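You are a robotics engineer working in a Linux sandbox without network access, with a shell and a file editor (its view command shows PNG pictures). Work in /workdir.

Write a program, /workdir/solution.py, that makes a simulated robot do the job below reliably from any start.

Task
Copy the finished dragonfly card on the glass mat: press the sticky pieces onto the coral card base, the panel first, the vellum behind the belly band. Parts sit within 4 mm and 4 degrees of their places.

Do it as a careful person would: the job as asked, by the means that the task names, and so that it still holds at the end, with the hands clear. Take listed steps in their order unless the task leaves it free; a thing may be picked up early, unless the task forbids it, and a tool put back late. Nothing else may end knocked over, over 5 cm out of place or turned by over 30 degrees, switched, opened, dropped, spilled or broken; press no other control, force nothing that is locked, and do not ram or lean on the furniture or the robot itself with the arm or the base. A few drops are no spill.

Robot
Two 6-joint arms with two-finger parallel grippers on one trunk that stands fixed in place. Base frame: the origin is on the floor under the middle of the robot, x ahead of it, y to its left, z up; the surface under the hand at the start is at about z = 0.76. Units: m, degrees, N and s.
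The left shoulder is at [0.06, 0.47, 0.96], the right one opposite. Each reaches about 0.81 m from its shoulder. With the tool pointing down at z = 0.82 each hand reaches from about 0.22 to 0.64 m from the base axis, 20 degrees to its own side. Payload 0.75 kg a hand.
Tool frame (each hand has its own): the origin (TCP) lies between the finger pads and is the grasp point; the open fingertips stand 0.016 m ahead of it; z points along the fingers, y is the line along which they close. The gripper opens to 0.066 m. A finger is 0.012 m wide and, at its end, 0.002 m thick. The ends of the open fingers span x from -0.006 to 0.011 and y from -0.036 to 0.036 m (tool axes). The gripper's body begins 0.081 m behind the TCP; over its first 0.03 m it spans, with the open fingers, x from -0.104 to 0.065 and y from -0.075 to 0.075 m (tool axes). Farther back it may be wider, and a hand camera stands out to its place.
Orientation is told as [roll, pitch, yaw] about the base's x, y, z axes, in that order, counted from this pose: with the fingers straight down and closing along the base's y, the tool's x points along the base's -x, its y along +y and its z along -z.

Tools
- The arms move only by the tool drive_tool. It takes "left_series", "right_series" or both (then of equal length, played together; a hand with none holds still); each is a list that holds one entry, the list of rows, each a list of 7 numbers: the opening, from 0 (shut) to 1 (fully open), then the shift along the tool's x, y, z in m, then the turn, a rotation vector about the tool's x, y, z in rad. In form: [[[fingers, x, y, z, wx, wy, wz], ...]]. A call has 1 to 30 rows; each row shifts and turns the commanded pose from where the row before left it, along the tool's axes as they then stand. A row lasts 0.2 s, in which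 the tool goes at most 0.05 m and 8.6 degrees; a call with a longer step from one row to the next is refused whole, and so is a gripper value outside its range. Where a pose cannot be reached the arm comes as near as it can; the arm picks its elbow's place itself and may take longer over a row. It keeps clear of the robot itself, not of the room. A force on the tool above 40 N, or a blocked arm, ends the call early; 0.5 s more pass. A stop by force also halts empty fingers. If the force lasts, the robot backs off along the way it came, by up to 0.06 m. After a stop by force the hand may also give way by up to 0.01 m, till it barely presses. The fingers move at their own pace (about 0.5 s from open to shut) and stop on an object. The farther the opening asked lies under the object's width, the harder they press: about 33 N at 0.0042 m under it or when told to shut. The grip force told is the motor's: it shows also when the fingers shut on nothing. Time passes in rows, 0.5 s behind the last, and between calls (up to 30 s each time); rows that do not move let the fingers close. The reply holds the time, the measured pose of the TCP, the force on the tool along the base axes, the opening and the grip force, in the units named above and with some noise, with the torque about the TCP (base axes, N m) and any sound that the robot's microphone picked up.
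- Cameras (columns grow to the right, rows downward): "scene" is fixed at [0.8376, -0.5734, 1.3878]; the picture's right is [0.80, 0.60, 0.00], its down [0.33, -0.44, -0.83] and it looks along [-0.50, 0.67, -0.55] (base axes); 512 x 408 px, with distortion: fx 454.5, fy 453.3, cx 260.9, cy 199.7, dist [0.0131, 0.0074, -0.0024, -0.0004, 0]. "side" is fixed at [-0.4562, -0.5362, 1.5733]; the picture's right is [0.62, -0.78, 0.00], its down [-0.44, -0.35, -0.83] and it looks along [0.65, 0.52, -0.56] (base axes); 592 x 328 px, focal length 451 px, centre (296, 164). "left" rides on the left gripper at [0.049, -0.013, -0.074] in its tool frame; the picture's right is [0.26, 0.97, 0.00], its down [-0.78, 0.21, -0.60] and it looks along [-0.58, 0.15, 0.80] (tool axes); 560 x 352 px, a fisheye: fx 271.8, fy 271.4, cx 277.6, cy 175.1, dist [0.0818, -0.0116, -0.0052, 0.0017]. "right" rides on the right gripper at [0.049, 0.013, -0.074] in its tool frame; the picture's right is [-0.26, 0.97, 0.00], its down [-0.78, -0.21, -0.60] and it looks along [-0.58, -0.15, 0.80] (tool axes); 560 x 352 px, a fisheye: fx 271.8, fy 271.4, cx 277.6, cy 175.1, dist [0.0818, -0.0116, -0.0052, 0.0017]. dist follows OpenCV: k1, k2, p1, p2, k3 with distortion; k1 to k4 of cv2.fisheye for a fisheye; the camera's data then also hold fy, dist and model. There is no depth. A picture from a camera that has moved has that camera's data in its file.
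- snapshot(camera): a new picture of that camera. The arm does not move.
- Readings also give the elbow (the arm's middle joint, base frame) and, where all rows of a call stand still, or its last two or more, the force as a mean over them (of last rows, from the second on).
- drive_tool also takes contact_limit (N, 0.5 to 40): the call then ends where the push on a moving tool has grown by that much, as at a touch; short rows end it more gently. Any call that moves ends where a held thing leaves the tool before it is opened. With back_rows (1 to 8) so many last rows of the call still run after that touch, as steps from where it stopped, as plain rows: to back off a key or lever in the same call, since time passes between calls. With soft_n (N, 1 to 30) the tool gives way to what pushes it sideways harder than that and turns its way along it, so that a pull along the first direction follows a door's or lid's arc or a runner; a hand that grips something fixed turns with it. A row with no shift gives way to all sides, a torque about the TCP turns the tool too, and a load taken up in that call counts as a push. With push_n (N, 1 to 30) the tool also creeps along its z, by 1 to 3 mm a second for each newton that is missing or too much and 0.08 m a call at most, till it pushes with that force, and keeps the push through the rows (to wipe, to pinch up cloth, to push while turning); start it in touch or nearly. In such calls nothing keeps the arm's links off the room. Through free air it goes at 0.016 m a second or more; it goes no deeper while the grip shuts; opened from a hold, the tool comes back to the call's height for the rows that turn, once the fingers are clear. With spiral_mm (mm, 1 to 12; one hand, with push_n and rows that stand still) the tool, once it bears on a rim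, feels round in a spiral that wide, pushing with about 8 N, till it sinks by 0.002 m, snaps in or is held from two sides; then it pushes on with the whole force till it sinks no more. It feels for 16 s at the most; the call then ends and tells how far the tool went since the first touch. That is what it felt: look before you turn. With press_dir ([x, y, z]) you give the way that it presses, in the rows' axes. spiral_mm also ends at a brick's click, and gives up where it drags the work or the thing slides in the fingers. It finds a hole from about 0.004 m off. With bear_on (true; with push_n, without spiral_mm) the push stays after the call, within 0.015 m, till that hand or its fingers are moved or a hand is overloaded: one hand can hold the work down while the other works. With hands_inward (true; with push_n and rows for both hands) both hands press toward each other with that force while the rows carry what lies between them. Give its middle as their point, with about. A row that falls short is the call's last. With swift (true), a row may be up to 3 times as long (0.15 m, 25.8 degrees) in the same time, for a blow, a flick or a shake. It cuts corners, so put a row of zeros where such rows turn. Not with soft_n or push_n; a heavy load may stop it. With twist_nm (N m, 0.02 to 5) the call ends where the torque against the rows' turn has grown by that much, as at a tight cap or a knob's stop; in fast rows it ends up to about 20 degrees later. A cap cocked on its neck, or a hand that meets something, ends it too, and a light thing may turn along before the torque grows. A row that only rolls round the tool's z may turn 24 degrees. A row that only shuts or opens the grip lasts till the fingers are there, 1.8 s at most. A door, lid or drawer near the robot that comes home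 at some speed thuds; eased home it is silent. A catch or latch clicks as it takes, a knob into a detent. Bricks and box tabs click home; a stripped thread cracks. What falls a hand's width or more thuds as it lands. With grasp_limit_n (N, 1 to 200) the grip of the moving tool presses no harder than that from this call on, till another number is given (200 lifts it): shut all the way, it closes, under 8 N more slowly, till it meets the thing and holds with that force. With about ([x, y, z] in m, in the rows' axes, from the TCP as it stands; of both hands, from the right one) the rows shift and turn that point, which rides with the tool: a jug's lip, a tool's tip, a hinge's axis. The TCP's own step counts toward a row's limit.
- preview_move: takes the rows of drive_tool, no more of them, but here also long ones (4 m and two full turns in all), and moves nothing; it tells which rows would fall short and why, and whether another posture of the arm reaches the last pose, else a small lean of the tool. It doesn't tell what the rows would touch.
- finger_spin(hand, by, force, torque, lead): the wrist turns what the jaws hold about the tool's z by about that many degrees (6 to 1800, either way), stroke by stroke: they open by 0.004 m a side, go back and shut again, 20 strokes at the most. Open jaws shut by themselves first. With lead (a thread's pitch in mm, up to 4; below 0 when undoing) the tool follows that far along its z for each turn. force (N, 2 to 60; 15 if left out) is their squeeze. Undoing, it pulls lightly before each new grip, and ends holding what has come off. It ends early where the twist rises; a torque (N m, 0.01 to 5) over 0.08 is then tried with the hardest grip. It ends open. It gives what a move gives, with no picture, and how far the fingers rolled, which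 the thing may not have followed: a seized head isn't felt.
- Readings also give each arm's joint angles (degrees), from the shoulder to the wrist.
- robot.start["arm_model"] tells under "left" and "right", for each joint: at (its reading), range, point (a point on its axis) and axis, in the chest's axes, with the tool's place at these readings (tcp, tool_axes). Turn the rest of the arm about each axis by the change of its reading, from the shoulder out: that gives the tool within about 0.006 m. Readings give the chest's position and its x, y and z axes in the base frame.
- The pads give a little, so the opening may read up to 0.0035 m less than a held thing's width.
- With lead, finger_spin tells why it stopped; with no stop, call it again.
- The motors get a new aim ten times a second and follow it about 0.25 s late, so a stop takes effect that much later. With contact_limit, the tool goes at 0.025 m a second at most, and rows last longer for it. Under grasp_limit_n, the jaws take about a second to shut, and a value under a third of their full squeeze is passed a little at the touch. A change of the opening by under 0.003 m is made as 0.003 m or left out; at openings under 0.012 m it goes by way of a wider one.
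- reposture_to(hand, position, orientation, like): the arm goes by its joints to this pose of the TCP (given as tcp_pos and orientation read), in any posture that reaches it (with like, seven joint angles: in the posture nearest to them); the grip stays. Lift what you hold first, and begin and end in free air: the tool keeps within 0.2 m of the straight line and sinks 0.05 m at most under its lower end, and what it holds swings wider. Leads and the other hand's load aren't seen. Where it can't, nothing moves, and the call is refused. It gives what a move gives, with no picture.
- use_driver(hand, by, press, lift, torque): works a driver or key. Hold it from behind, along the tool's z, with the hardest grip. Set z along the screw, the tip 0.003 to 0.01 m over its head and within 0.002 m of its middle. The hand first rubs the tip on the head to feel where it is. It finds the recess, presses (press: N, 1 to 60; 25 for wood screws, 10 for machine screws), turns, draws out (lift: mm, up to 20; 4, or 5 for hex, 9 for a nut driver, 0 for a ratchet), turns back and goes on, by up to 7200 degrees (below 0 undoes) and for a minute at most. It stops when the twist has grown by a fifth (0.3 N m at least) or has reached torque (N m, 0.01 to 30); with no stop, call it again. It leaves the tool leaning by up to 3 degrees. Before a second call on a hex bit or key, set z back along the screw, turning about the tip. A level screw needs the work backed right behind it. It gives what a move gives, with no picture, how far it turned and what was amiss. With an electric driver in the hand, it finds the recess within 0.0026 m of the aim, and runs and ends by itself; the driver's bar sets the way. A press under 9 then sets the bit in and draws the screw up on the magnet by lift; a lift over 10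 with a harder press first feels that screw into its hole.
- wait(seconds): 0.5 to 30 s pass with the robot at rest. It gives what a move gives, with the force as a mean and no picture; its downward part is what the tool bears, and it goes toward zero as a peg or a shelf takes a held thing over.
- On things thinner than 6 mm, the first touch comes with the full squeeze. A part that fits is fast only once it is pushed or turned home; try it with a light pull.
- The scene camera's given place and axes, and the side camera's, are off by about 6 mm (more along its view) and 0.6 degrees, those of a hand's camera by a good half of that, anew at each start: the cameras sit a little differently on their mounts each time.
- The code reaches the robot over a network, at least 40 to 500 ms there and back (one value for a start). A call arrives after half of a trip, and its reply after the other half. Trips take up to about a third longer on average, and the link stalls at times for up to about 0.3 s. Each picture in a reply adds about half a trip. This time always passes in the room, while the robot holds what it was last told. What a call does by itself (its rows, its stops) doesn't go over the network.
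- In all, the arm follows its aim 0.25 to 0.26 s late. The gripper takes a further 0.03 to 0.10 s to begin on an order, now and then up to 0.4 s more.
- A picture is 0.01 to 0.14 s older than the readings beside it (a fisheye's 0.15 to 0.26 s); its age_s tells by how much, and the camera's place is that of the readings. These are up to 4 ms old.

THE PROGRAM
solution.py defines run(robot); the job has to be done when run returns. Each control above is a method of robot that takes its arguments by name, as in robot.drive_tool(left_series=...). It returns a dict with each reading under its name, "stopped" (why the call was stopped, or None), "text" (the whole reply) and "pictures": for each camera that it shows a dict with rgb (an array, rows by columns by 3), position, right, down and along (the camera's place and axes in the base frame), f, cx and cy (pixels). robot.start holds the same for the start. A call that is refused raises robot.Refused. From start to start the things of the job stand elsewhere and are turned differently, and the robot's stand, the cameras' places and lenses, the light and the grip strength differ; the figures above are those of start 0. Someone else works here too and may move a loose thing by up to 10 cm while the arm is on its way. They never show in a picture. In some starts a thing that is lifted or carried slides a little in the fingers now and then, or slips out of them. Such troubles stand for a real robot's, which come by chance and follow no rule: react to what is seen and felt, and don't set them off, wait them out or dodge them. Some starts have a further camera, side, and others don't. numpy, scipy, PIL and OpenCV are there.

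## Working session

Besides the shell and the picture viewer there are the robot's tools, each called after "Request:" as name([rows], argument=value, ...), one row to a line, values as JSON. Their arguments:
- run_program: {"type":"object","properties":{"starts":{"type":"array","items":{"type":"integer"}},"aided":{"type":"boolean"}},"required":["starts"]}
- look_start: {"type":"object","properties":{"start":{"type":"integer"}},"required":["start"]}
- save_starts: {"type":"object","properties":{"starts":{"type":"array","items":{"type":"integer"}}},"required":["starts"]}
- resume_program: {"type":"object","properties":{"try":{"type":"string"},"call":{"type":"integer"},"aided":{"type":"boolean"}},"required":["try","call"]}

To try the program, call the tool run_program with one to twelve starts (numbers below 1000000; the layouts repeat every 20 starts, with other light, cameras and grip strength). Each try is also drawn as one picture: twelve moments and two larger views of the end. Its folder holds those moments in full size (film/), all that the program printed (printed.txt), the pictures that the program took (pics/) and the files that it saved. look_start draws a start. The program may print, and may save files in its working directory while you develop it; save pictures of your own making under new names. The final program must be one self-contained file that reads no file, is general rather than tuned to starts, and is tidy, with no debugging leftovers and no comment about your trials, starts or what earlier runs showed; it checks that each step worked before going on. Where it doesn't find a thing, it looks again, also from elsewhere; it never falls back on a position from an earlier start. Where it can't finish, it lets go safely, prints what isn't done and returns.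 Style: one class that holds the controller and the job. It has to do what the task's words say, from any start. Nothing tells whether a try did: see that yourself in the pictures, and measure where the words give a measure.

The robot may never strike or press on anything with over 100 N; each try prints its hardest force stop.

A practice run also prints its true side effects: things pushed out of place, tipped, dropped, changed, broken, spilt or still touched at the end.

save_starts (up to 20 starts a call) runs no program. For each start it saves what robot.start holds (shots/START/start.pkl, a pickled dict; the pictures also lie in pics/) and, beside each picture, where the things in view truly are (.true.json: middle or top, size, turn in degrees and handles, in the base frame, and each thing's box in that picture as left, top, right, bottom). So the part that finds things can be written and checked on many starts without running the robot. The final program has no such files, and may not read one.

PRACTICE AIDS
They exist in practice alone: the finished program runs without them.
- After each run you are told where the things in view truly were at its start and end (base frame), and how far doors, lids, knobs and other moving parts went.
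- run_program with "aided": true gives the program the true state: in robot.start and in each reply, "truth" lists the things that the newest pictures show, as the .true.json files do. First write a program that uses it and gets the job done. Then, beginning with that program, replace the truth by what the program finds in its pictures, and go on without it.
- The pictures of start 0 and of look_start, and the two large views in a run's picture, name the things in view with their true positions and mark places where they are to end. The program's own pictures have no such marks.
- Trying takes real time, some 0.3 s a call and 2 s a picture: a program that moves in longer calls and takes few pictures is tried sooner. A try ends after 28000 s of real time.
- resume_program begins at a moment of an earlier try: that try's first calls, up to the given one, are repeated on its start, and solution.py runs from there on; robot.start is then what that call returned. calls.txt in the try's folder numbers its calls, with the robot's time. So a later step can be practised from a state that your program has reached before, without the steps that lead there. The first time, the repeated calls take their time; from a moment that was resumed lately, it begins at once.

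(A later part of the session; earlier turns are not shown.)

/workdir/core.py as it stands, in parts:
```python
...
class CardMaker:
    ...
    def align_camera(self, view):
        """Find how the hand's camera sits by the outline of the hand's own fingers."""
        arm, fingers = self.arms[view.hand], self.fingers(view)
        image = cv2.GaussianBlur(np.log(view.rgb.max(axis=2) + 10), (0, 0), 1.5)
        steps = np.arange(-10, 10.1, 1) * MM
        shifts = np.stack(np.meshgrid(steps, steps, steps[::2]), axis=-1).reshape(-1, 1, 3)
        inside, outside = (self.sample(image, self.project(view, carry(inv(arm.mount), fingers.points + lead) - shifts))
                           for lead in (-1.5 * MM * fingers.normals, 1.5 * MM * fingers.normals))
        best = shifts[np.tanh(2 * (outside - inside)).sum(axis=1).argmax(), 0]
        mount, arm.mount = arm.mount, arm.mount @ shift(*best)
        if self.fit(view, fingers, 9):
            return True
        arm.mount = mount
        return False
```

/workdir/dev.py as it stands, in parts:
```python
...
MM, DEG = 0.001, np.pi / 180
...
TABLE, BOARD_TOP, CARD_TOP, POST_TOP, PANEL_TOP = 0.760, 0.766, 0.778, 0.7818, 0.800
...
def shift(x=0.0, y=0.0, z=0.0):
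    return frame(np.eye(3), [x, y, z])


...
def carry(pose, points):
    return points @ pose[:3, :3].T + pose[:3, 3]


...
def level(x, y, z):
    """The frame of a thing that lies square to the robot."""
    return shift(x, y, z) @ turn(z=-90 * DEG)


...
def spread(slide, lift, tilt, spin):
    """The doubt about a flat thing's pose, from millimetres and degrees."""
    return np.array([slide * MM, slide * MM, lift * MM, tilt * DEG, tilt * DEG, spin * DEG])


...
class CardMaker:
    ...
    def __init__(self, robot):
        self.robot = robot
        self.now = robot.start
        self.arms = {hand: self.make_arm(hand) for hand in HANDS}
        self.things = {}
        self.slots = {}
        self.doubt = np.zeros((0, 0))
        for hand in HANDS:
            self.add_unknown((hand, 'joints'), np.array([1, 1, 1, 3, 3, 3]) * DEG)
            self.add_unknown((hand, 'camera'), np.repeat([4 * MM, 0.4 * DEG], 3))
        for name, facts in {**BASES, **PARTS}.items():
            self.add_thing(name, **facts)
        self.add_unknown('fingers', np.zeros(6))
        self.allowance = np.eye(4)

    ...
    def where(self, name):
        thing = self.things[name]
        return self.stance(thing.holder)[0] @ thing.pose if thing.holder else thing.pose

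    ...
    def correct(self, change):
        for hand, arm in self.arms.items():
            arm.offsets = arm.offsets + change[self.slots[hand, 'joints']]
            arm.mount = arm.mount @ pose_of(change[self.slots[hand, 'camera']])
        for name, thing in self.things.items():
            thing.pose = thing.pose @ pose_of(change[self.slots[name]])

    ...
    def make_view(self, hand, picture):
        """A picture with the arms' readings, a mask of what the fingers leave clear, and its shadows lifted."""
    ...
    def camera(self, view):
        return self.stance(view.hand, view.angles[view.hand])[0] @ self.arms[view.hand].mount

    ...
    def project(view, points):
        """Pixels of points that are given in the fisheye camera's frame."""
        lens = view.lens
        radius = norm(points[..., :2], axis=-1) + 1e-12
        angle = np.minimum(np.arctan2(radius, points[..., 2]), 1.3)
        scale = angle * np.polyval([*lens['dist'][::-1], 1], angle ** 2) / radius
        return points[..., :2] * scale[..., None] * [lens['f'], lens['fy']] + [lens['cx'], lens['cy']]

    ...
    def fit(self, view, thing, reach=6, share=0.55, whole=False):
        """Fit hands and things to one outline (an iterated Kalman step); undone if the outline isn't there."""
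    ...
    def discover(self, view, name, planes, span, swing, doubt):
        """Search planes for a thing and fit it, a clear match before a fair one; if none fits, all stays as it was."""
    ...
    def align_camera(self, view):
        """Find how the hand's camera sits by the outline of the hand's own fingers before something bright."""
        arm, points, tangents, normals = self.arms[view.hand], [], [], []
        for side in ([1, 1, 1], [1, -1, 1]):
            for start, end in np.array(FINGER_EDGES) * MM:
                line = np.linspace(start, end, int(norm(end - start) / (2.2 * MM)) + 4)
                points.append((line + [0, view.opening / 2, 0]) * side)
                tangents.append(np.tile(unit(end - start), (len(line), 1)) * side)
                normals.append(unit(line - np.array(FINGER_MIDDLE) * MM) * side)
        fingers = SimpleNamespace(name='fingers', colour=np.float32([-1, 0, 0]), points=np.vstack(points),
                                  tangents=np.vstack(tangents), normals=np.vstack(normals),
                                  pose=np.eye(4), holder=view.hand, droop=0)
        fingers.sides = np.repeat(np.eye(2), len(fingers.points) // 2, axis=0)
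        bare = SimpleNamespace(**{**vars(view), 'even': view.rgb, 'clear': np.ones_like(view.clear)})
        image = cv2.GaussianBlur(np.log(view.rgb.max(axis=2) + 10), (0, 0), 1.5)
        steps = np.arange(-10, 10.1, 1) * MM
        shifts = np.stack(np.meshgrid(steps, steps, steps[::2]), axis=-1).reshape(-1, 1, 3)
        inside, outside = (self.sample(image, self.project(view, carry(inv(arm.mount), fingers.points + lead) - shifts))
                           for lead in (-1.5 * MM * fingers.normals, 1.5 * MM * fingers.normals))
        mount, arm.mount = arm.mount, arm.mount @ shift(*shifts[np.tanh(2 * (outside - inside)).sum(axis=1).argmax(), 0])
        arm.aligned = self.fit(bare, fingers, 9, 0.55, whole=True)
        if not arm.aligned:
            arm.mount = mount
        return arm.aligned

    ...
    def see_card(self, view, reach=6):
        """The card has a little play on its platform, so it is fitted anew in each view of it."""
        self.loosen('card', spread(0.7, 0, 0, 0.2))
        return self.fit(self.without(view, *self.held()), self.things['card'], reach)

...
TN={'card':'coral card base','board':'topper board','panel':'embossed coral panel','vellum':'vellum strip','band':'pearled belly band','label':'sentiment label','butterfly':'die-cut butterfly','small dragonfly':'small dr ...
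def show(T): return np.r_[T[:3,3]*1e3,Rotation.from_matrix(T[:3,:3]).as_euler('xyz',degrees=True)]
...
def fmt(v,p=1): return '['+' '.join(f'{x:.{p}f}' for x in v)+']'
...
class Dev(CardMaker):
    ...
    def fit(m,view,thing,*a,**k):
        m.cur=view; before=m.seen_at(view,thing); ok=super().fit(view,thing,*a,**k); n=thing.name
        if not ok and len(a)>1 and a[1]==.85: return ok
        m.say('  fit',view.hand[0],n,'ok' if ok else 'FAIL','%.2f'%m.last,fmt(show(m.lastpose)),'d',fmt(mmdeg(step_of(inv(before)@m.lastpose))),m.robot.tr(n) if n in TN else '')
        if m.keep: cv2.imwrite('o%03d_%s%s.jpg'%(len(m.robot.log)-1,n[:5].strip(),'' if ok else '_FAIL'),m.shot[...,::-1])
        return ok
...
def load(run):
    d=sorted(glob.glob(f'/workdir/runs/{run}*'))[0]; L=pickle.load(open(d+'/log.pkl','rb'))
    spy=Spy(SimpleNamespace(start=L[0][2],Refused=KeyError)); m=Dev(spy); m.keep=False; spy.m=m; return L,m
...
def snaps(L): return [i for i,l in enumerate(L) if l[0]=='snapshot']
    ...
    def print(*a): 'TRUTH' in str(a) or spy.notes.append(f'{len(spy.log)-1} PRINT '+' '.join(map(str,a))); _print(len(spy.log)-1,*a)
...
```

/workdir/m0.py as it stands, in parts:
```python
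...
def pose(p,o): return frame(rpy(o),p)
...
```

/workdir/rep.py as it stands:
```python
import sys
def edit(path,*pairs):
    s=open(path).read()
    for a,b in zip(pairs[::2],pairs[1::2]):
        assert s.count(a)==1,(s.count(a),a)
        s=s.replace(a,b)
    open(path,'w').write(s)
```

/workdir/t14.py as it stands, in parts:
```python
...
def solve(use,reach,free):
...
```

```bash
cd /workdir && python - <<'E'
from rep import edit
edit('job.py','''        steps = np.arange(-10, 10.1, 1) * MM
        shifts = np.stack(np.meshgrid(steps, steps, steps[::2]), axis=-1).reshape(-1, 1, 3)
''','''        steps = np.arange(-10, 10.1, 1) * MM
        shifts = np.stack(np.meshgrid(steps, steps, 1.8 * steps), axis=-1).reshape(-1, 1, 3)
''','''        mount, arm.mount = arm.mount, arm.mount @ shift(*shifts[np.tanh(2 * (outside - inside)).sum(axis=1).argmax(), 0])
        arm.aligned = self.fit(bare, fingers, 9, 0.55, whole=True)
        if not arm.aligned:
            arm.mount = mount
''','''        best = shifts[np.tanh(2 * (outside - inside)).sum(axis=1).argmax(), 0]
        # What earlier pictures have tied to the mount moves along with it.
        slot = self.slots[view.hand, 'camera']
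        ties = self.doubt[:, slot][:, :3]
        change = ties @ np.linalg.solve(ties[slot][:3], best)
        self.correct(change)
        arm.aligned = self.fit(bare, fingers, 9, 0.55, whole=True)
        if not arm.aligned:
            self.correct(-change)
''','np.repeat([4 * MM, 0.4 * DEG], 3))','np.r_[3 * MM, 3 * MM, 6 * MM, [0.4 * DEG] * 3])')
E
cat job.py spy.py > dev.py; cat job_v5.py spy.py > dev5.py
cat > t62.py <<'E'
import sys,importlib,glob,pickle,os
from multiprocessing import Pool
def go(a):
    mod,d=a
    D=importlib.import_module(mod); globals().update({k:v for k,v in vars(D).items() if not k.startswith('__')})
    L,m=load(os.path.basename(d))
    sn=[i for i in snaps(L) if L[i][1]['camera']=='right']
    def view(i):
        m.now=[r for n,k,r,s in L[:i+1] if 'left_tcp_pos' in r][-1]; return m.make_view('right',L[i][2]['pictures']['right'])
    v=view(sn[0]); ok1=m.discover(v,'card',[level(.39,0,CARD_TOP)],(.18,.12),35*DEG,spread(10,.1,.05,3))
    v=view(sn[1]); ok2=m.align_camera(v); fs=m.last; o=m.arms['right'].offsets
    v=view(sn[2]); ok3=m.discover(v,'card',[level(.39,m.where('card')[1,3],CARD_TOP)],(.18,.12),35*DEG,spread(10,.1,.05,3))
    jump=np.degrees(m.arms['right'].offsets-o)
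    v=view(sn[3]); t=m.things['card']
    p0=m.project(v,carry(inv(m.camera(v))@t.pose,t.points))
    ok4=m.see_card(v,20)
    p1=m.project(v,carry(inv(m.camera(v))@t.pose,t.points))
    tr=[x for l in L for x in l[2].get('truth') or [] if x['name']==TN['card']][0]
    return f"{d[5:]} {int(ok1)}{int(ok2)}{int(ok3)}{int(ok4)} f{fs:.2f} jump {np.abs(jump).max():.1f} px {norm(p1-p0,axis=1).mean():.1f} err {fmt((t.pose[:2,3]-tr['centre'][:2])/MM)} {show(t.pose)[5]-tr['yaw']:.1f}"
if __name__=='__main__':
    ds=[d for d in sorted(glob.glob('runs/05[125]_*')) if os.path.exists(d+'/log.pkl') and not d.endswith('start2')and not d.endswith('start3')]
    with Pool(4) as p: A=p.map(go,[('dev5',d) for d in ds])
    with Pool(4) as p: B=p.map(go,[('dev',d) for d in ds])
    for a,b in zip(A,B): print(a,' | ',b[11:])
E
nproc; time python t62.py
```

```text
2multiprocessing.pool.RemoteTraceback: 
"""
Traceback (most recent call last):
  File "/workdir/t62.py", line 10, in go
    v=view(sn[0]); ok1=m.discover(v,'card',[level(.39,0,CARD_TOP)],(.18,.12),35*DEG,spread(10,.1,.05,3))
                       ~~~~~~~~~~^^^^^^^^^^^^^^^^^^^^^^^^^^^^^^^^^^^^^^^^^^^^^^^^^^^^^^^^^^^^^^^^^^^^^^^
  File "/workdir/dev5.py", line 652, in discover
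    pose = self.search(view, thing, plane, span, swing)
  File "/workdir/dev5.py", line 626, in search
    grid = carry(plane, np.stack([*np.meshgrid(xs, ys), np.zeros((len(ys), len(xs)))], axis=-1))
  File "/workdir/dev5.py", line 122, in carry
    return points @ pose[:3, :3].T + pose[:3, 3]
                    ~~~~^^^^^^^^
TypeError: list indices must be integers or slices, not tuple
"""

The above exception was the direct cause of the following exception:

Traceback (most recent call last):
  File "/workdir/t62.py", line 22, in <module>
    with Pool(4) as p: A=p.map(go,[('dev5',d) for d in ds])
                         ~~~~~^^^^^^^^^^^^^^^^^^^^^^^^^^^^^
TypeError: list indices must be integers or slices, not tuple

real	0m1.118s
user	0m1.695s
sys	0m0.436s
```

```bash
cd /workdir && cat runs/055_start25/solution.py | sed '/======== development wrapper/,$d' > job_v6.py; cat job_v6.py spy.py > dev5.py; sed -i 's/Pool(4)/Pool(2)/g' t62.py; time OMP_NUM_THREADS=1 python t62.py
```

```text
051_start11 1111 f0.98 jump 2.7 px 8.3 err [0.2 1.7] 0.5  |   1111 f0.98 jump 0.3 px 2.1 err [2.2 0.7] 0.2
051_start5 1111 f1.00 jump 1.9 px 6.2 err [-5.4 4.5] 0.1  |  1111 f1.00 jump 0.6 px 2.1 err [-6.2 1.9] 0.1
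051_start6 1111 f1.00 jump 1.6 px 4.2 err [-1.1 -0.9] 0.1  |  1111 f1.00 jump 0.3 px 2.2 err [-3.0 1.5] 0.3
051_start9 1111 f1.00 jump 1.8 px 5.8 err [0.2 -4.3] 0.8  |  1111 f1.00 jump 0.9 px 3.4 err [-2.1 -0.9] 1.0
052_start12 1111 f0.98 jump 0.4 px 5.1 err [-3.7 -5.6] 0.0  |   1111 f0.98 jump 0.4 px 4.5 err [-4.2 -4.4] 0.2
052_start13 1111 f0.94 jump 3.4 px 4.1 err [1.2 0.6] 0.6  |   1111 f0.94 jump 0.3 px 8.6 err [-0.5 -1.2] 0.5
052_start14 1111 f0.98 jump 0.3 px 4.1 err [0.2 -1.3] -0.2  |   1111 f0.98 jump 0.3 px 3.9 err [0.4 -1.7] -0.3
052_start15 1111 f0.98 jump 1.8 px 8.9 err [-1.3 2.6] 0.1  |   1111 f0.98 jump 0.3 px 1.6 err [-1.9 -0.0] 0.2
052_start16 1111 f0.96 jump 0.4 px 4.3 err [-3.0 -0.5] -0.2  |   1111 f0.96 jump 0.4 px 4.8 err [-3.2 -0.6] -0.3
052_start17 1111 f1.00 jump 2.1 px 5.2 err [-1.9 -1.9] 0.2  |   1111 f1.00 jump 0.8 px 1.8 err [-1.6 -0.9] 0.1
052_start19 1111 f0.96 jump 5.0 px 13.6 err [-6.5 -1.7] -0.3  |   1111 f0.96 jump 1.5 px 3.1 err [-3.3 -0.5] -0.5
055_start21 1111 f0.96 jump 1.1 px 9.7 err [-1.5 0.1] 0.6  |   1111 f0.96 jump 0.7 px 2.4 err [-0.2 1.7] 0.4
055_start22 1111 f1.00 jump 0.4 px 5.7 err [-6.7 -2.6] 0.1  |   1111 f1.00 jump 0.3 px 6.4 err [-5.4 -2.7] 0.1
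055_start23 1111 f0.98 jump 0.2 px 0.9 err [-2.4 -0.7] -0.0  |   1111 f0.98 jump 0.2 px 1.8 err [-1.1 -0.9] -0.2
055_start24 1111 f1.00 jump 2.0 px 4.6 err [0.3 -4.5] -0.2  |   1111 f1.00 jump 0.3 px 2.0 err [1.6 -5.6] -0.0
055_start25 1110 f0.90 jump 7.0 px 0.0 err [-3.8 10.4] -5.4  |   1111 f0.90 jump 1.2 px 3.8 err [-4.8 1.8] -0.2
055_start26 1111 f0.98 jump 3.2 px 10.1 err [-0.2 -1.9] -0.1  |   1111 f0.98 jump 0.8 px 2.2 err [0.8 -0.6] -0.1
055_start27 1111 f0.96 jump 1.9 px 2.0 err [-1.3 -2.5] -0.1  |   1111 f0.96 jump 0.1 px 2.4 err [-1.6 -1.0] 0.1
055_start28 1111 f0.88 jump 5.6 px 16.9 err [5.4 5.7] 0.5  |   1111 f0.88 jump 0.1 px 7.9 err [-3.9 0.4] 0.0
055_start29 1111 f1.00 jump 1.1 px 1.1 err [1.4 -4.5] 0.5  |   1111 f1.00 jump 0.8 px 3.9 err [-0.0 -2.4] 0.6
055_start30 1111 f1.00 jump 0.7 px 8.1 err [-1.0 -0.3] -0.3  |   1111 f1.00 jump 0.9 px 6.4 err [-6.1 -2.2] -0.4
055_start31 0100 f0.61 jump 0.0 px 0.0 err [-385.0 -50.0] 90.0  |   0100 f0.61 jump 0.0 px 0.0 err [-385.0 -50.0] 90.0
055_start32 1111 f0.98 jump 0.6 px 5.1 err [-3.5 -6.3] -0.1  |   1111 f0.98 jump 0.4 px 4.2 err [-4.0 -5.1] 0.1
real	0m11.406s
user	0m20.695s
sys	0m1.297s
```

```bash
cd /workdir && head -12 runs/055_start31/notes.txt; ls runs/055_start31/o00*; grep -h -E "FAIL|PRINT|RECOVER" runs/055_start3[01]/notes.txt | cut -c1-200 | head -50
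```

```text
2 survey right card t=4
4   fit r card FAIL 0.06 [371.2 -99.9 778.0 0.0 0.0 -87.4] d [-2.3 -4.7 -0.0 0.0 0.0 0.1] T[0.385, 0.05, 0.777] -90.0 t0
4   fit r card FAIL 0.20 [361.3 170.4 778.0 0.0 -0.0 -85.5] d [-0.5 -0.7 0.0 0.0 -0.0 -0.5] T[0.385, 0.05, 0.777] -90.0 t0
4   fit r card FAIL 0.06 [383.5 171.8 778.0 -0.0 -0.0 -85.1] d [0.2 -0.5 0.0 -0.0 -0.0 -0.1] T[0.385, 0.05, 0.777] -90.0 t0
6   fit r card ok 1.00 [375.9 45.6 778.0 0.0 -0.0 -88.4] d [-14.3 -6.9 -0.0 0.0 -0.0 -3.4] T[0.385, 0.05, 0.777] -90.0 t0
8   fit r fingers ok 0.96 [374.3 45.0 820.0 -179.3 -29.8 91.0] d [0.3 -0.4 0.0 0.1 0.1 0.2] 
8 survey right card t=12
10   fit r card ok 1.00 [382.7 47.6 778.0 0.0 -0.0 -88.4] d [-3.9 0.9 0.0 0.0 -0.0 -0.9] T[0.385, 0.05, 0.777] -90.0 t0
10 attach panel t=16
10 pick_panel t=16
10 survey left panel card t=16
12   fit l panel ok 1.00 [366.0 225.0 800.0 -0.0 0.0 -93.9] d [4.4 6.2 0.0 -0.0 0.0 -1.2] T[0.368, 0.226, 0.799] -93.0 t0
runs/055_start31/o004_card_FAIL.jpg
runs/055_start31/o006_card.jpg
runs/055_start31/o008_finge.jpg
223 PRINT Working on the band: injected.
223 RECOVER
320 PRINT Working on the large dragonfly: injected.
320 RECOVER
324   fit r large dragonfly FAIL 0.26 [516.5 -181.2 785.4 -10.2 -12.2 21.2] d [0.0 -0.8 1.4 -10.4 -11.9 -3.5] T[0.404, -0.259, 0.77] -91.0 t7
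324   fit r large dragonfly FAIL 0.29 [522.7 -173.5 766.1 -26.5 0.9 16.7] d [1.5 1.0 -3.9 -26.4 2.5 -6.6] T[0.404, -0.259, 0.77] -91.0 t7
324   fit r large dragonfly FAIL 0.56 [528.1 -181.6 784.7 3.2 0.1 113.4] d [0.5 -0.2 0.7 3.2 0.1 -1.8] T[0.404, -0.259, 0.77] -91.0 t7
324   fit r large dragonfly FAIL 0.34 [530.1 -173.4 769.1 2.6 1.2 23.8] d [0.7 0.6 -0.9 2.6 1.2 0.1] T[0.404, -0.259, 0.77] -91.0 t7
324   fit r large dragonfly FAIL 0.31 [529.3 -204.3 785.0 11.2 11.5 113.3] d [0.3 -1.5 1.0 11.0 11.6 0.1] T[0.404, -0.259, 0.77] -91.0 t7
324   fit r large dragonfly FAIL 0.23 [514.4 -207.3 769.2 5.3 2.1 111.3] d [-0.2 -1.4 -0.8 5.2 2.2 2.2] T[0.404, -0.259, 0.77] -91.0 t7
4   fit r card FAIL 0.06 [371.2 -99.9 778.0 0.0 0.0 -87.4] d [-2.3 -4.7 -0.0 0.0 0.0 0.1] T[0.385, 0.05, 0.777] -90.0 t0
4   fit r card FAIL 0.20 [361.3 170.4 778.0 0.0 -0.0 -85.5] d [-0.5 -0.7 0.0 0.0 -0.0 -0.5] T[0.385, 0.05, 0.777] -90.0 t0
4   fit r card FAIL 0.06 [383.5 171.8 778.0 -0.0 -0.0 -85.1] d [0.2 -0.5 0.0 -0.0 -0.0 -0.1] T[0.385, 0.05, 0.777] -90.0 t0
226   fit r band FAIL 0.54 [347.0 49.4 781.2 0.4 0.2 -90.4] d [-0.3 0.2 0.1 0.4 0.2 -0.1] T[0.342, 0.05, 0.781] -90.0 t0
226   fit r band FAIL 0.39 [321.9 48.7 779.5 -0.5 -2.6 -89.9] d [-0.8 0.3 -1.6 -0.5 -2.6 0.3] T[0.342, 0.05, 0.781] -90.0 t0
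327 PRINT Working on the label: injected.
327 RECOVER
398 PRINT Working on the small dragonfly: injected.
398 RECOVER
```

```bash
cd /workdir && python -c "
import cv2,numpy as np
a=[cv2.imread('runs/055_start31/'+n) for n in ['o004_card_FAIL.jpg','o006_card.jpg']]
cv2.imwrite('v/a.png',np.hstack(a))"
```

```text
(no output)
```

View /workdir/v/a.png

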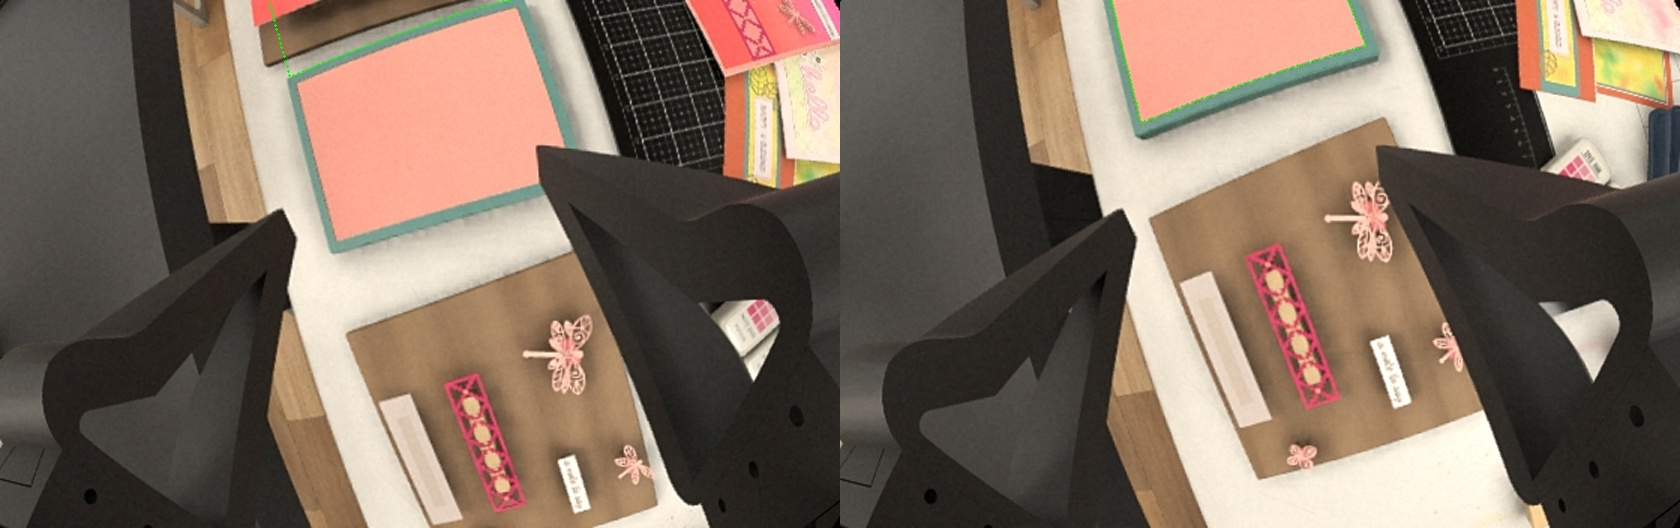

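```bash
cd /workdir && awk '$1>=195' runs/055_start23/notes.txt | cut -c1-190 | head -90
```

```text
195   grip r 66.0 -> 0.0659 0.0
196   fit r card ok 0.98 [384.4 -2.2 777.9 0.0 0.0 -90.5] d [0.3 -0.2 0.0 -0.0 -0.0 0.1] T[0.385, -0.001, 0.777] -90.0 t0
196   fit r vellum ok 1.00 [339.7 -0.6 780.4 -0.2 0.0 -90.3] d [0.1 -0.2 0.2 0.0 -0.0 0.1] T[0.341, 0.0, 0.78] -90.0 t0
196  in_place vellum True [-1.2 -0.7 -0.1 -0.2 0.0 0.2]
196 attach band t=422
196 find_topper band t=422
198   fit r band ok 1.00 [342.4 -233.3 782.6 0.0 -0.0 -83.0] d [-0.7 -1.5 0.1 0.0 -0.0 -0.4] T[0.343, -0.232, 0.783] -82.0 t0
198  in_place band False [231.6 3.6 1.6 -0.0 -0.0 7.5]
198 pick band t=426
199   grip r 42.5 -> 0.0428 0.0
201   fit r band ok 1.00 [342.4 -233.3 782.6 0.0 -0.0 -83.0] d [-0.0 -0.0 0.0 0.0 -0.0 0.0] T[0.343, -0.232, 0.783] -82.0 t0
209   alight 8 [1.8 -0.5 -0.3 0.1 0.2 -0.1]
210   grip r 0.0 -> 0.0263 6.4
211   grip r 0.0 -> 0.0263 8.5
212 lay band t=455
213 STOPPED stopped in row 10 (right hand): the held thing left the tool; the commanded pose is now the measured one
213 PRINT Working on the band: stopped in row 10 (right hand): the held thing left the tool; the commanded pose is now the measured one.
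213 RECOVER
214   grip r 8.0 -> 0.0079 0.0
215 find_topper band t=463
217   fit r band FAIL 0.50 [415.2 -49.8 772.4 1.0 0.7 -179.9] d [-0.0 -2.7 -8.3 1.0 0.7 0.1] T[0.344, -0.175, 0.78] -82.0 t12
217   fit r band ok 0.82 [311.6 -16.1 767.7 -0.6 2.9 -90.9] d [0.0 -0.0 1.0 -0.5 2.9 -0.9] T[0.344, -0.175, 0.78] -82.0 t12
220   grip r 66.0 -> 0.0659 0.0
221   fit r card ok 0.98 [384.8 -2.3 777.9 0.0 0.0 -90.5] d [0.2 -0.1 0.0 -0.0 -0.0 0.0] T[0.385, -0.001, 0.777] -90.0 t0
221   fit r band FAIL 0.50 [312.9 -15.7 777.6 2.6 3.4 -90.4] d [-1.0 1.5 9.7 3.0 0.6 0.6] T[0.344, -0.175, 0.78] -82.0 t12
221   fit r band FAIL 0.59 [313.3 -7.0 776.5 -1.6 3.2 -90.1] d [-2.6 0.3 8.2 -1.2 0.3 0.9] T[0.344, -0.175, 0.78] -82.0 t12
221   fit r band FAIL 0.00 [313.2 5.7 777.1 -1.8 2.8 -90.0] d [-0.0 0.1 8.1 -1.3 -0.1 0.9] T[0.344, -0.175, 0.78] -82.0 t12
221   fit r band FAIL 0.00 [313.1 -25.0 775.5 -1.8 3.3 -90.1] d [-0.0 0.5 8.1 -1.3 0.4 0.8] T[0.344, -0.175, 0.78] -82.0 t12
223   fit r band ok 1.00 [345.5 -177.2 787.0 -6.7 -11.3 -82.6] d [1.1 1.5 6.3 -6.6 -11.4 0.5] T[0.344, -0.175, 0.78] -82.0 t12
225   fit r band ok 0.92 [343.6 -175.9 780.4 -9.4 -9.5 -82.8] d [-2.8 -0.9 -6.4 -2.7 1.8 0.1] T[0.344, -0.175, 0.78] -82.0 t12
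225  in_place band False [173.5 4.0 -0.7 -8.7 -10.1 6.7]
225 pick band t=484
226   grip r 36.5 -> 0.036 0.0
228   fit r band ok 0.87 [343.5 -175.7 780.5 -9.1 -9.4 -82.8] d [-0.1 -0.2 0.2 0.3 0.1 0.0] T[0.344, -0.175, 0.78] -82.0 t12
233   alight 5 [-0.4 -0.6 -1.0 -0.1 0.4 0.4]
235   grip r 0.0 -> 0.0104 4.6
235 PRINT Working on the band: the fingers missed the band.
235 RECOVER
236   grip r 18.4 -> 0.0184 0.1
237 find_topper band t=509
240   grip r 66.0 -> 0.0659 0.1
241   fit r band FAIL 0.01 [342.3 -175.9 780.7 -8.9 -9.2 -81.9] d [0.0 -1.2 0.0 0.4 0.0 1.0] T[0.314, -0.176, 0.822] -82.0 t89
241   fit r band FAIL 0.00 [355.8 -203.7 783.9 -9.3 -9.2 -81.5] d [0.0 -1.0 -0.0 0.0 -0.0 1.3] T[0.314, -0.176, 0.822] -82.0 t89
241   fit r band FAIL 0.00 [340.2 -201.0 785.7 -9.5 -9.0 -80.7] d [-0.0 0.5 -0.0 0.0 0.1 2.1] T[0.314, -0.176, 0.822] -82.0 t89
241   fit r band FAIL 0.00 [317.6 -206.3 788.2 -8.2 -9.1 -80.8] d [0.0 -0.3 -1.6 1.2 0.0 -1.0] T[0.314, -0.176, 0.822] -82.0 t89
243   fit r band FAIL 0.42 [272.0 -78.5 778.8 -0.8 -0.4 -86.1] d [-0.7 -0.4 -1.9 -0.8 -0.4 0.8] T[0.357, -0.204, 0.967] -90.0 t89
243   fit r band FAIL 0.19 [283.5 -283.4 766.1 4.4 3.6 -105.4] d [-0.1 -0.2 -0.6 4.4 3.6 -0.0] T[0.357, -0.204, 0.967] -90.0 t89
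243   fit r band FAIL 0.26 [278.3 -164.4 780.8 2.8 1.7 -86.9] d [-0.1 0.3 0.1 2.8 1.7 -0.0] T[0.357, -0.204, 0.967] -90.0 t89
243   fit r band FAIL 0.38 [267.1 -74.4 768.1 -5.9 3.7 -87.6] d [0.8 0.2 1.4 -5.9 3.7 -0.5] T[0.357, -0.204, 0.967] -90.0 t89
243   fit r band FAIL 0.31 [281.4 -225.3 775.2 9.6 2.2 -87.0] d [-0.9 -0.8 -5.5 9.7 2.0 -3.4] T[0.357, -0.204, 0.967] -90.0 t89
243   fit r band FAIL 0.27 [272.3 -158.7 766.4 -3.4 0.8 -86.5] d [-0.2 -0.1 -0.3 -3.4 0.7 0.4] T[0.357, -0.204, 0.967] -90.0 t89
245   fit r band FAIL 0.27 [271.7 -178.5 778.2 -0.7 0.5 -86.8] d [-0.7 -0.8 -2.5 -0.7 0.5 0.1] T[0.359, -0.304, 0.965] -90.0 t90
245   fit r band FAIL 0.32 [270.9 -258.4 765.5 -2.2 0.1 -86.6] d [0.9 -0.2 -1.2 -2.2 0.1 0.3] T[0.359, -0.304, 0.965] -90.0 t90
245   fit r band FAIL 0.21 [276.8 -263.1 779.5 3.4 1.0 -87.0] d [2.8 -0.0 -1.2 3.4 1.0 -0.1] T[0.359, -0.304, 0.965] -90.0 t90
245   fit r band FAIL 0.35 [266.9 -172.5 769.8 -6.1 9.5 -90.4] d [4.6 1.2 3.1 -5.8 9.7 -3.0] T[0.359, -0.304, 0.965] -90.0 t90
245   fit r band FAIL 0.35 [279.9 -324.3 774.4 11.5 -2.8 -85.7] d [-0.5 -0.9 -6.3 11.5 -2.9 -1.6] T[0.359, -0.304, 0.965] -90.0 t90
245   fit r band FAIL 0.31 [278.2 -325.9 772.3 10.2 -0.6 -86.5] d [-1.5 1.6 5.6 10.2 -0.6 0.5] T[0.359, -0.304, 0.965] -90.0 t90
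247   fit r band ok 0.98 [313.0 -3.6 774.9 2.2 2.1 -90.6] d [-0.7 -1.4 -5.8 2.2 2.1 -0.7] T[0.358, -0.103, 0.966] -90.0 t90
249   fit r card ok 1.00 [384.9 -2.8 777.9 0.0 0.0 -90.4] d [0.1 0.1 -0.0 0.0 -0.0 0.0] T[0.385, -0.001, 0.777] -90.0 t0
249   fit r band ok 0.85 [313.5 -5.0 779.2 3.9 1.4 -90.0] d [1.5 0.7 4.0 1.7 -0.7 0.7] T[0.281, -0.002, 0.815] -90.0 t90
249  in_place band False [3.0 -27.5 -1.9 3.9 1.4 0.3]
249 pick band t=530
250   grip r 36.5 -> 0.036 0.0
252   fit r band ok 0.77 [313.5 -5.2 779.2 4.0 1.8 -90.0] d [0.2 0.0 0.1 0.2 0.3 -0.0] T[0.296, -0.004, 0.797] -90.0 t90
262   alight 10 [2.5 0.9 2.8 -0.1 -0.9 -0.6]
263   grip r 0.0 -> 0.0133 9.1
263 PRINT Working on the band: the fingers missed the band.
263 RECOVER
264   grip r 21.3 -> 0.0209 0.0
265 find_topper band t=565
267   grip r 66.0 -> 0.0655 0.0
268   fit r card ok 0.96 [386.3 -2.0 777.9 -0.0 0.0 -90.3] d [-0.4 1.3 0.0 -0.0 -0.0 0.0] T[0.387, -0.001, 0.777] -90.0 t0
268   fit r band ok 0.85 [314.8 -4.9 779.4 4.0 2.0 -89.9] d [-0.3 1.3 0.0 -0.0 0.3 0.1] T[0.278, -0.008, 0.812] -78.0 t139
268  in_place band False [3.3 -27.4 -1.7 4.0 2.0 0.3]
268 pick band t=568
269   grip r 36.5 -> 0.0364 0.0
271   fit r band FAIL 0.31 [314.8 -5.1 779.4 4.1 2.1 -89.9] d [0.2 -0.0 -0.0 0.0 0.1 -0.0] T[0.294, -0.008, 0.785] -78.0 t161
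271 PRINT Working on the band: the band was not where it had been.
271 RECOVER
272   grip r 44.4 -> 0.0446 0.1
273 find_topper band t=576
275   fit r band FAIL 0.25 [297.0 32.4 781.7 -0.5 -9.0 -63.0] d [-2.4 0.4 1.0 -0.3 -9.0 2.2] T[0.365, -0.036, 0.958] -56.0 t139
275   fit r band FAIL 0.31 [353.1 -92.3 762.1 5.6 -8.4 -63.2] d [-0.9 -0.1 -4.6 5.7 -8.3 2.4] T[0.365, -0.036, 0.958] -56.0 t139
275   fit r band FAIL 0.31 [319.9 -18.4 771.5 4.2 12.3 -66.5] d [-1.2 -1.1 -9.2 4.7 12.1 -4.8] T[0.365, -0.036, 0.958] -56.0 t139
275   fit r band FAIL 0.29 [296.5 29.1 774.6 -4.4 -7.3 -63.1] d [0.3 1.7 7.9 -4.3 -7.4 1.8] T[0.365, -0.036, 0.958] -56.0 t139
275   fit r band FAIL 0.35 [308.4 8.6 783.7 -1.4 -0.4 -64.4] d [0.8 0.7 3.0 -1.4 -0.5 0.8] T[0.365, -0.036, 0.958] -56.0 t139
275   fit r band FAIL 0.50 [414.8 48.0 770.3 0.6 0.9 -179.7] d [0.4 0.3 3.6 0.6 0.9 0.3] T[0.365, -0.036, 0.958] -56.0 t139
277   fit r band ok 0.69 [314.4 -3.2 779.5 4.1 4.0 -91.0] d [-1.0 -0.1 -1.2 4.1 4.0 -1.2] T[0.367, -0.134, 0.959] -59.0 t139
279   grip r 66.0 -> 0.0655 0.0
280   fit r card ok 0.89 [386.4 -2.0 777.9 -0.0 0.0 -90.2] d [-0.0 0.1 0.0 -0.0 -0.0 0.0] T[0.387, -0.001, 0.777] -90.0 t0
```

```bash
cd /workdir && cat t52.py; cat t20.py; cat crop.py
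```

```text
import pickle,glob,sys
for d in sorted(sum((glob.glob(f'runs/{a}*') for a in sys.argv[1:]),[])):
    try: L=pickle.load(open(d+'/log.pkl','rb'))
    except Exception as e: continue
    t0={}; out=[]; tot=0
    for i,(n,kw,r,st) in enumerate(L):
        if not st or 'time_s' not in r or 'right_grasp_force' not in r: continue
        for name,t in st['things'].items():
            h=t['holder']
            if not h: t0.pop(name,None); continue
            t0.setdefault(name,r['time_s'])
            if st['arms'][h]['grip']==0 and (r[h+'_grasp_force']<3 or (r.get('stopped') and 'left the tool' in r['stopped'])):
                out.append(f"{i} {name[:5]} +{r['time_s']-t0[name]:.1f}s f{r[h+'_grasp_force']} w{r[h+'_gripper_width']} {'DROP' if r.get('stopped') else ''}")
    print(d[5:],out[:8])
exec(open('job.py').read()); exec(open('spy.py').read())
L,m=load(sys.argv[1]); a,b=int(sys.argv[2]),int(sys.argv[3]); names=sys.argv[4:]; h='left' if 'panel' in names[:1] else 'right'
for i,(n,kw,r,st) in enumerate(L):
    if i<a or i>b: continue
    t={x['name']:x for x in r.get('truth') or []}
    s=' '.join(str((t[TN[k]]['centre'],t[TN[k]]['yaw'],t[TN[k]]['tilt'],t[TN[k]]['foot_top_z'])) if TN[k] in t else '-' for k in names)
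    if 'right_tcp_pos' in r and st:
        restore(m,L,i); print(i,n[:5],len(kw.get(h+'_series',[[]])[0]),fmt(m.stance(h)[0][:3,3]*1e3),r[h+'_gripper_width'],r[h+'_grasp_force'],s)
    else: print(i,n[:5],s)
exec(open('job.py').read()); exec(open('spy.py').read())
import lib
ims=[]; R=int(sys.argv[1]); k=int(sys.argv[2]); nc=int(sys.argv[3])
for a in sys.argv[4:]:
    run,i,n=a.split(':'); i=int(i); n=[x for x in TN if x.startswith(n)][0]
    L,m=load(run); v=restore(m,L,i,i+1); t=m.things[n]
    e=m.find_edges(m.without(v,*t.overlaps),t,2)
    px=m.project(v,carry(inv(m.camera(v))@m.seen_at(v,t),t.points)); c=px.mean(0).astype(int)
    im=lib.up(v.lens['rgb'],k); hit=np.zeros(len(px),bool); hit[e.found]=abs(e.miss)<.9
    for u,h,iv in zip(px,hit,e.in_view):
        if iv: cv2.circle(im,tuple(int(x*k+(k-1)/2) for x in u),1,(0,255,0) if h else (0,0,255),-1)
    x0,y0=np.clip(c[0]-R,0,560-2*R)*k,np.clip(c[1]-R,0,352-2*R)*k
    ims.append(lib.lab(im[y0:y0+2*R*k,x0:x0+2*R*k],a[4:]))
lib.save('v/a.png',lib.tile(ims,nc))
```

```bash
cd /workdir && python t20.py 055_start23 225 243 band; python -c "
import cv2,numpy as np
a=[cv2.imread('runs/055_start23/'+n) for n in ['o217_band.jpg','o225_band.jpg','o228_band.jpg','o241_band_FAIL.jpg']]
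cv2.imwrite('v/a.png',np.vstack([np.hstack(a[:2]),np.hstack(a[2:])]))"
```

```text
225 snaps ([0.344, -0.175, 0.78], -82.0, 12, [0.768, 0.793])
226 drive 1 [347.0 -176.7 821.7] 0.036 0.0 ([0.344, -0.175, 0.78], -82.0, 12, [0.768, 0.793])
227 drive 9 [344.0 -175.6 793.2] 0.036 0.1 ([0.344, -0.175, 0.78], -82.0, 12, [0.768, 0.793])
228 snaps ([0.344, -0.175, 0.78], -82.0, 12, [0.768, 0.793])
229 drive 12 [345.3 -174.0 784.3] 0.036 0.1 ([0.344, -0.175, 0.78], -82.0, 12, [0.768, 0.793])
230 drive 5 [345.6 -174.1 784.5] 0.036 0.1 ([0.344, -0.175, 0.78], -82.0, 12, [0.768, 0.793])
231 drive 6 [343.6 -175.0 781.0] 0.036 0.2 ([0.344, -0.175, 0.78], -82.0, 12, [0.768, 0.793])
232 drive 5 [342.7 -175.6 779.6] 0.036 0.0 ([0.344, -0.175, 0.78], -82.0, 12, [0.768, 0.793])
233 drive 5 [343.1 -176.4 778.4] 0.036 0.0 ([0.344, -0.175, 0.78], -82.0, 12, [0.768, 0.793])
234 drive 6 [341.9 -177.9 775.1] 0.036 0.1 ([0.344, -0.175, 0.78], -82.0, 12, [0.768, 0.793])
235 drive 1 [343.3 -178.7 774.0] 0.0104 4.6 ([0.346, -0.176, 0.78], -80.0, 59, [0.768, 0.791])
236 drive 1 [346.1 -178.8 775.8] 0.0184 0.1 ([0.34, -0.177, 0.781], -80.0, 80, [0.768, 0.795])
237 drive 13 [355.2 -172.9 799.2] 0.0184 0.0 ([0.347, -0.172, 0.804], -82.0, 87, [0.79, 0.819])
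238 drive 7 [357.8 -171.0 806.6] 0.0184 0.1 ([0.35, -0.17, 0.812], -83.0, 86, [0.796, 0.827])
239 drive 6 [344.9 -174.0 816.2] 0.0184 0.0 ([0.338, -0.173, 0.822], -82.0, 89, [0.799, 0.845])
240 drive 1 [344.6 -174.2 816.1] 0.0659 0.1 ([0.314, -0.176, 0.822], -83.0, 88, [0.798, 0.845])
241 snaps ([0.314, -0.176, 0.822], -82.0, 89, [0.798, 0.846])
242 drive 12 [388.9 -206.6 961.2] 0.0659 0.1 ([0.357, -0.204, 0.967], -90.0, 89, [0.943, 0.991])
243 snaps ([0.357, -0.204, 0.967], -90.0, 89, [0.943, 0.991])
```

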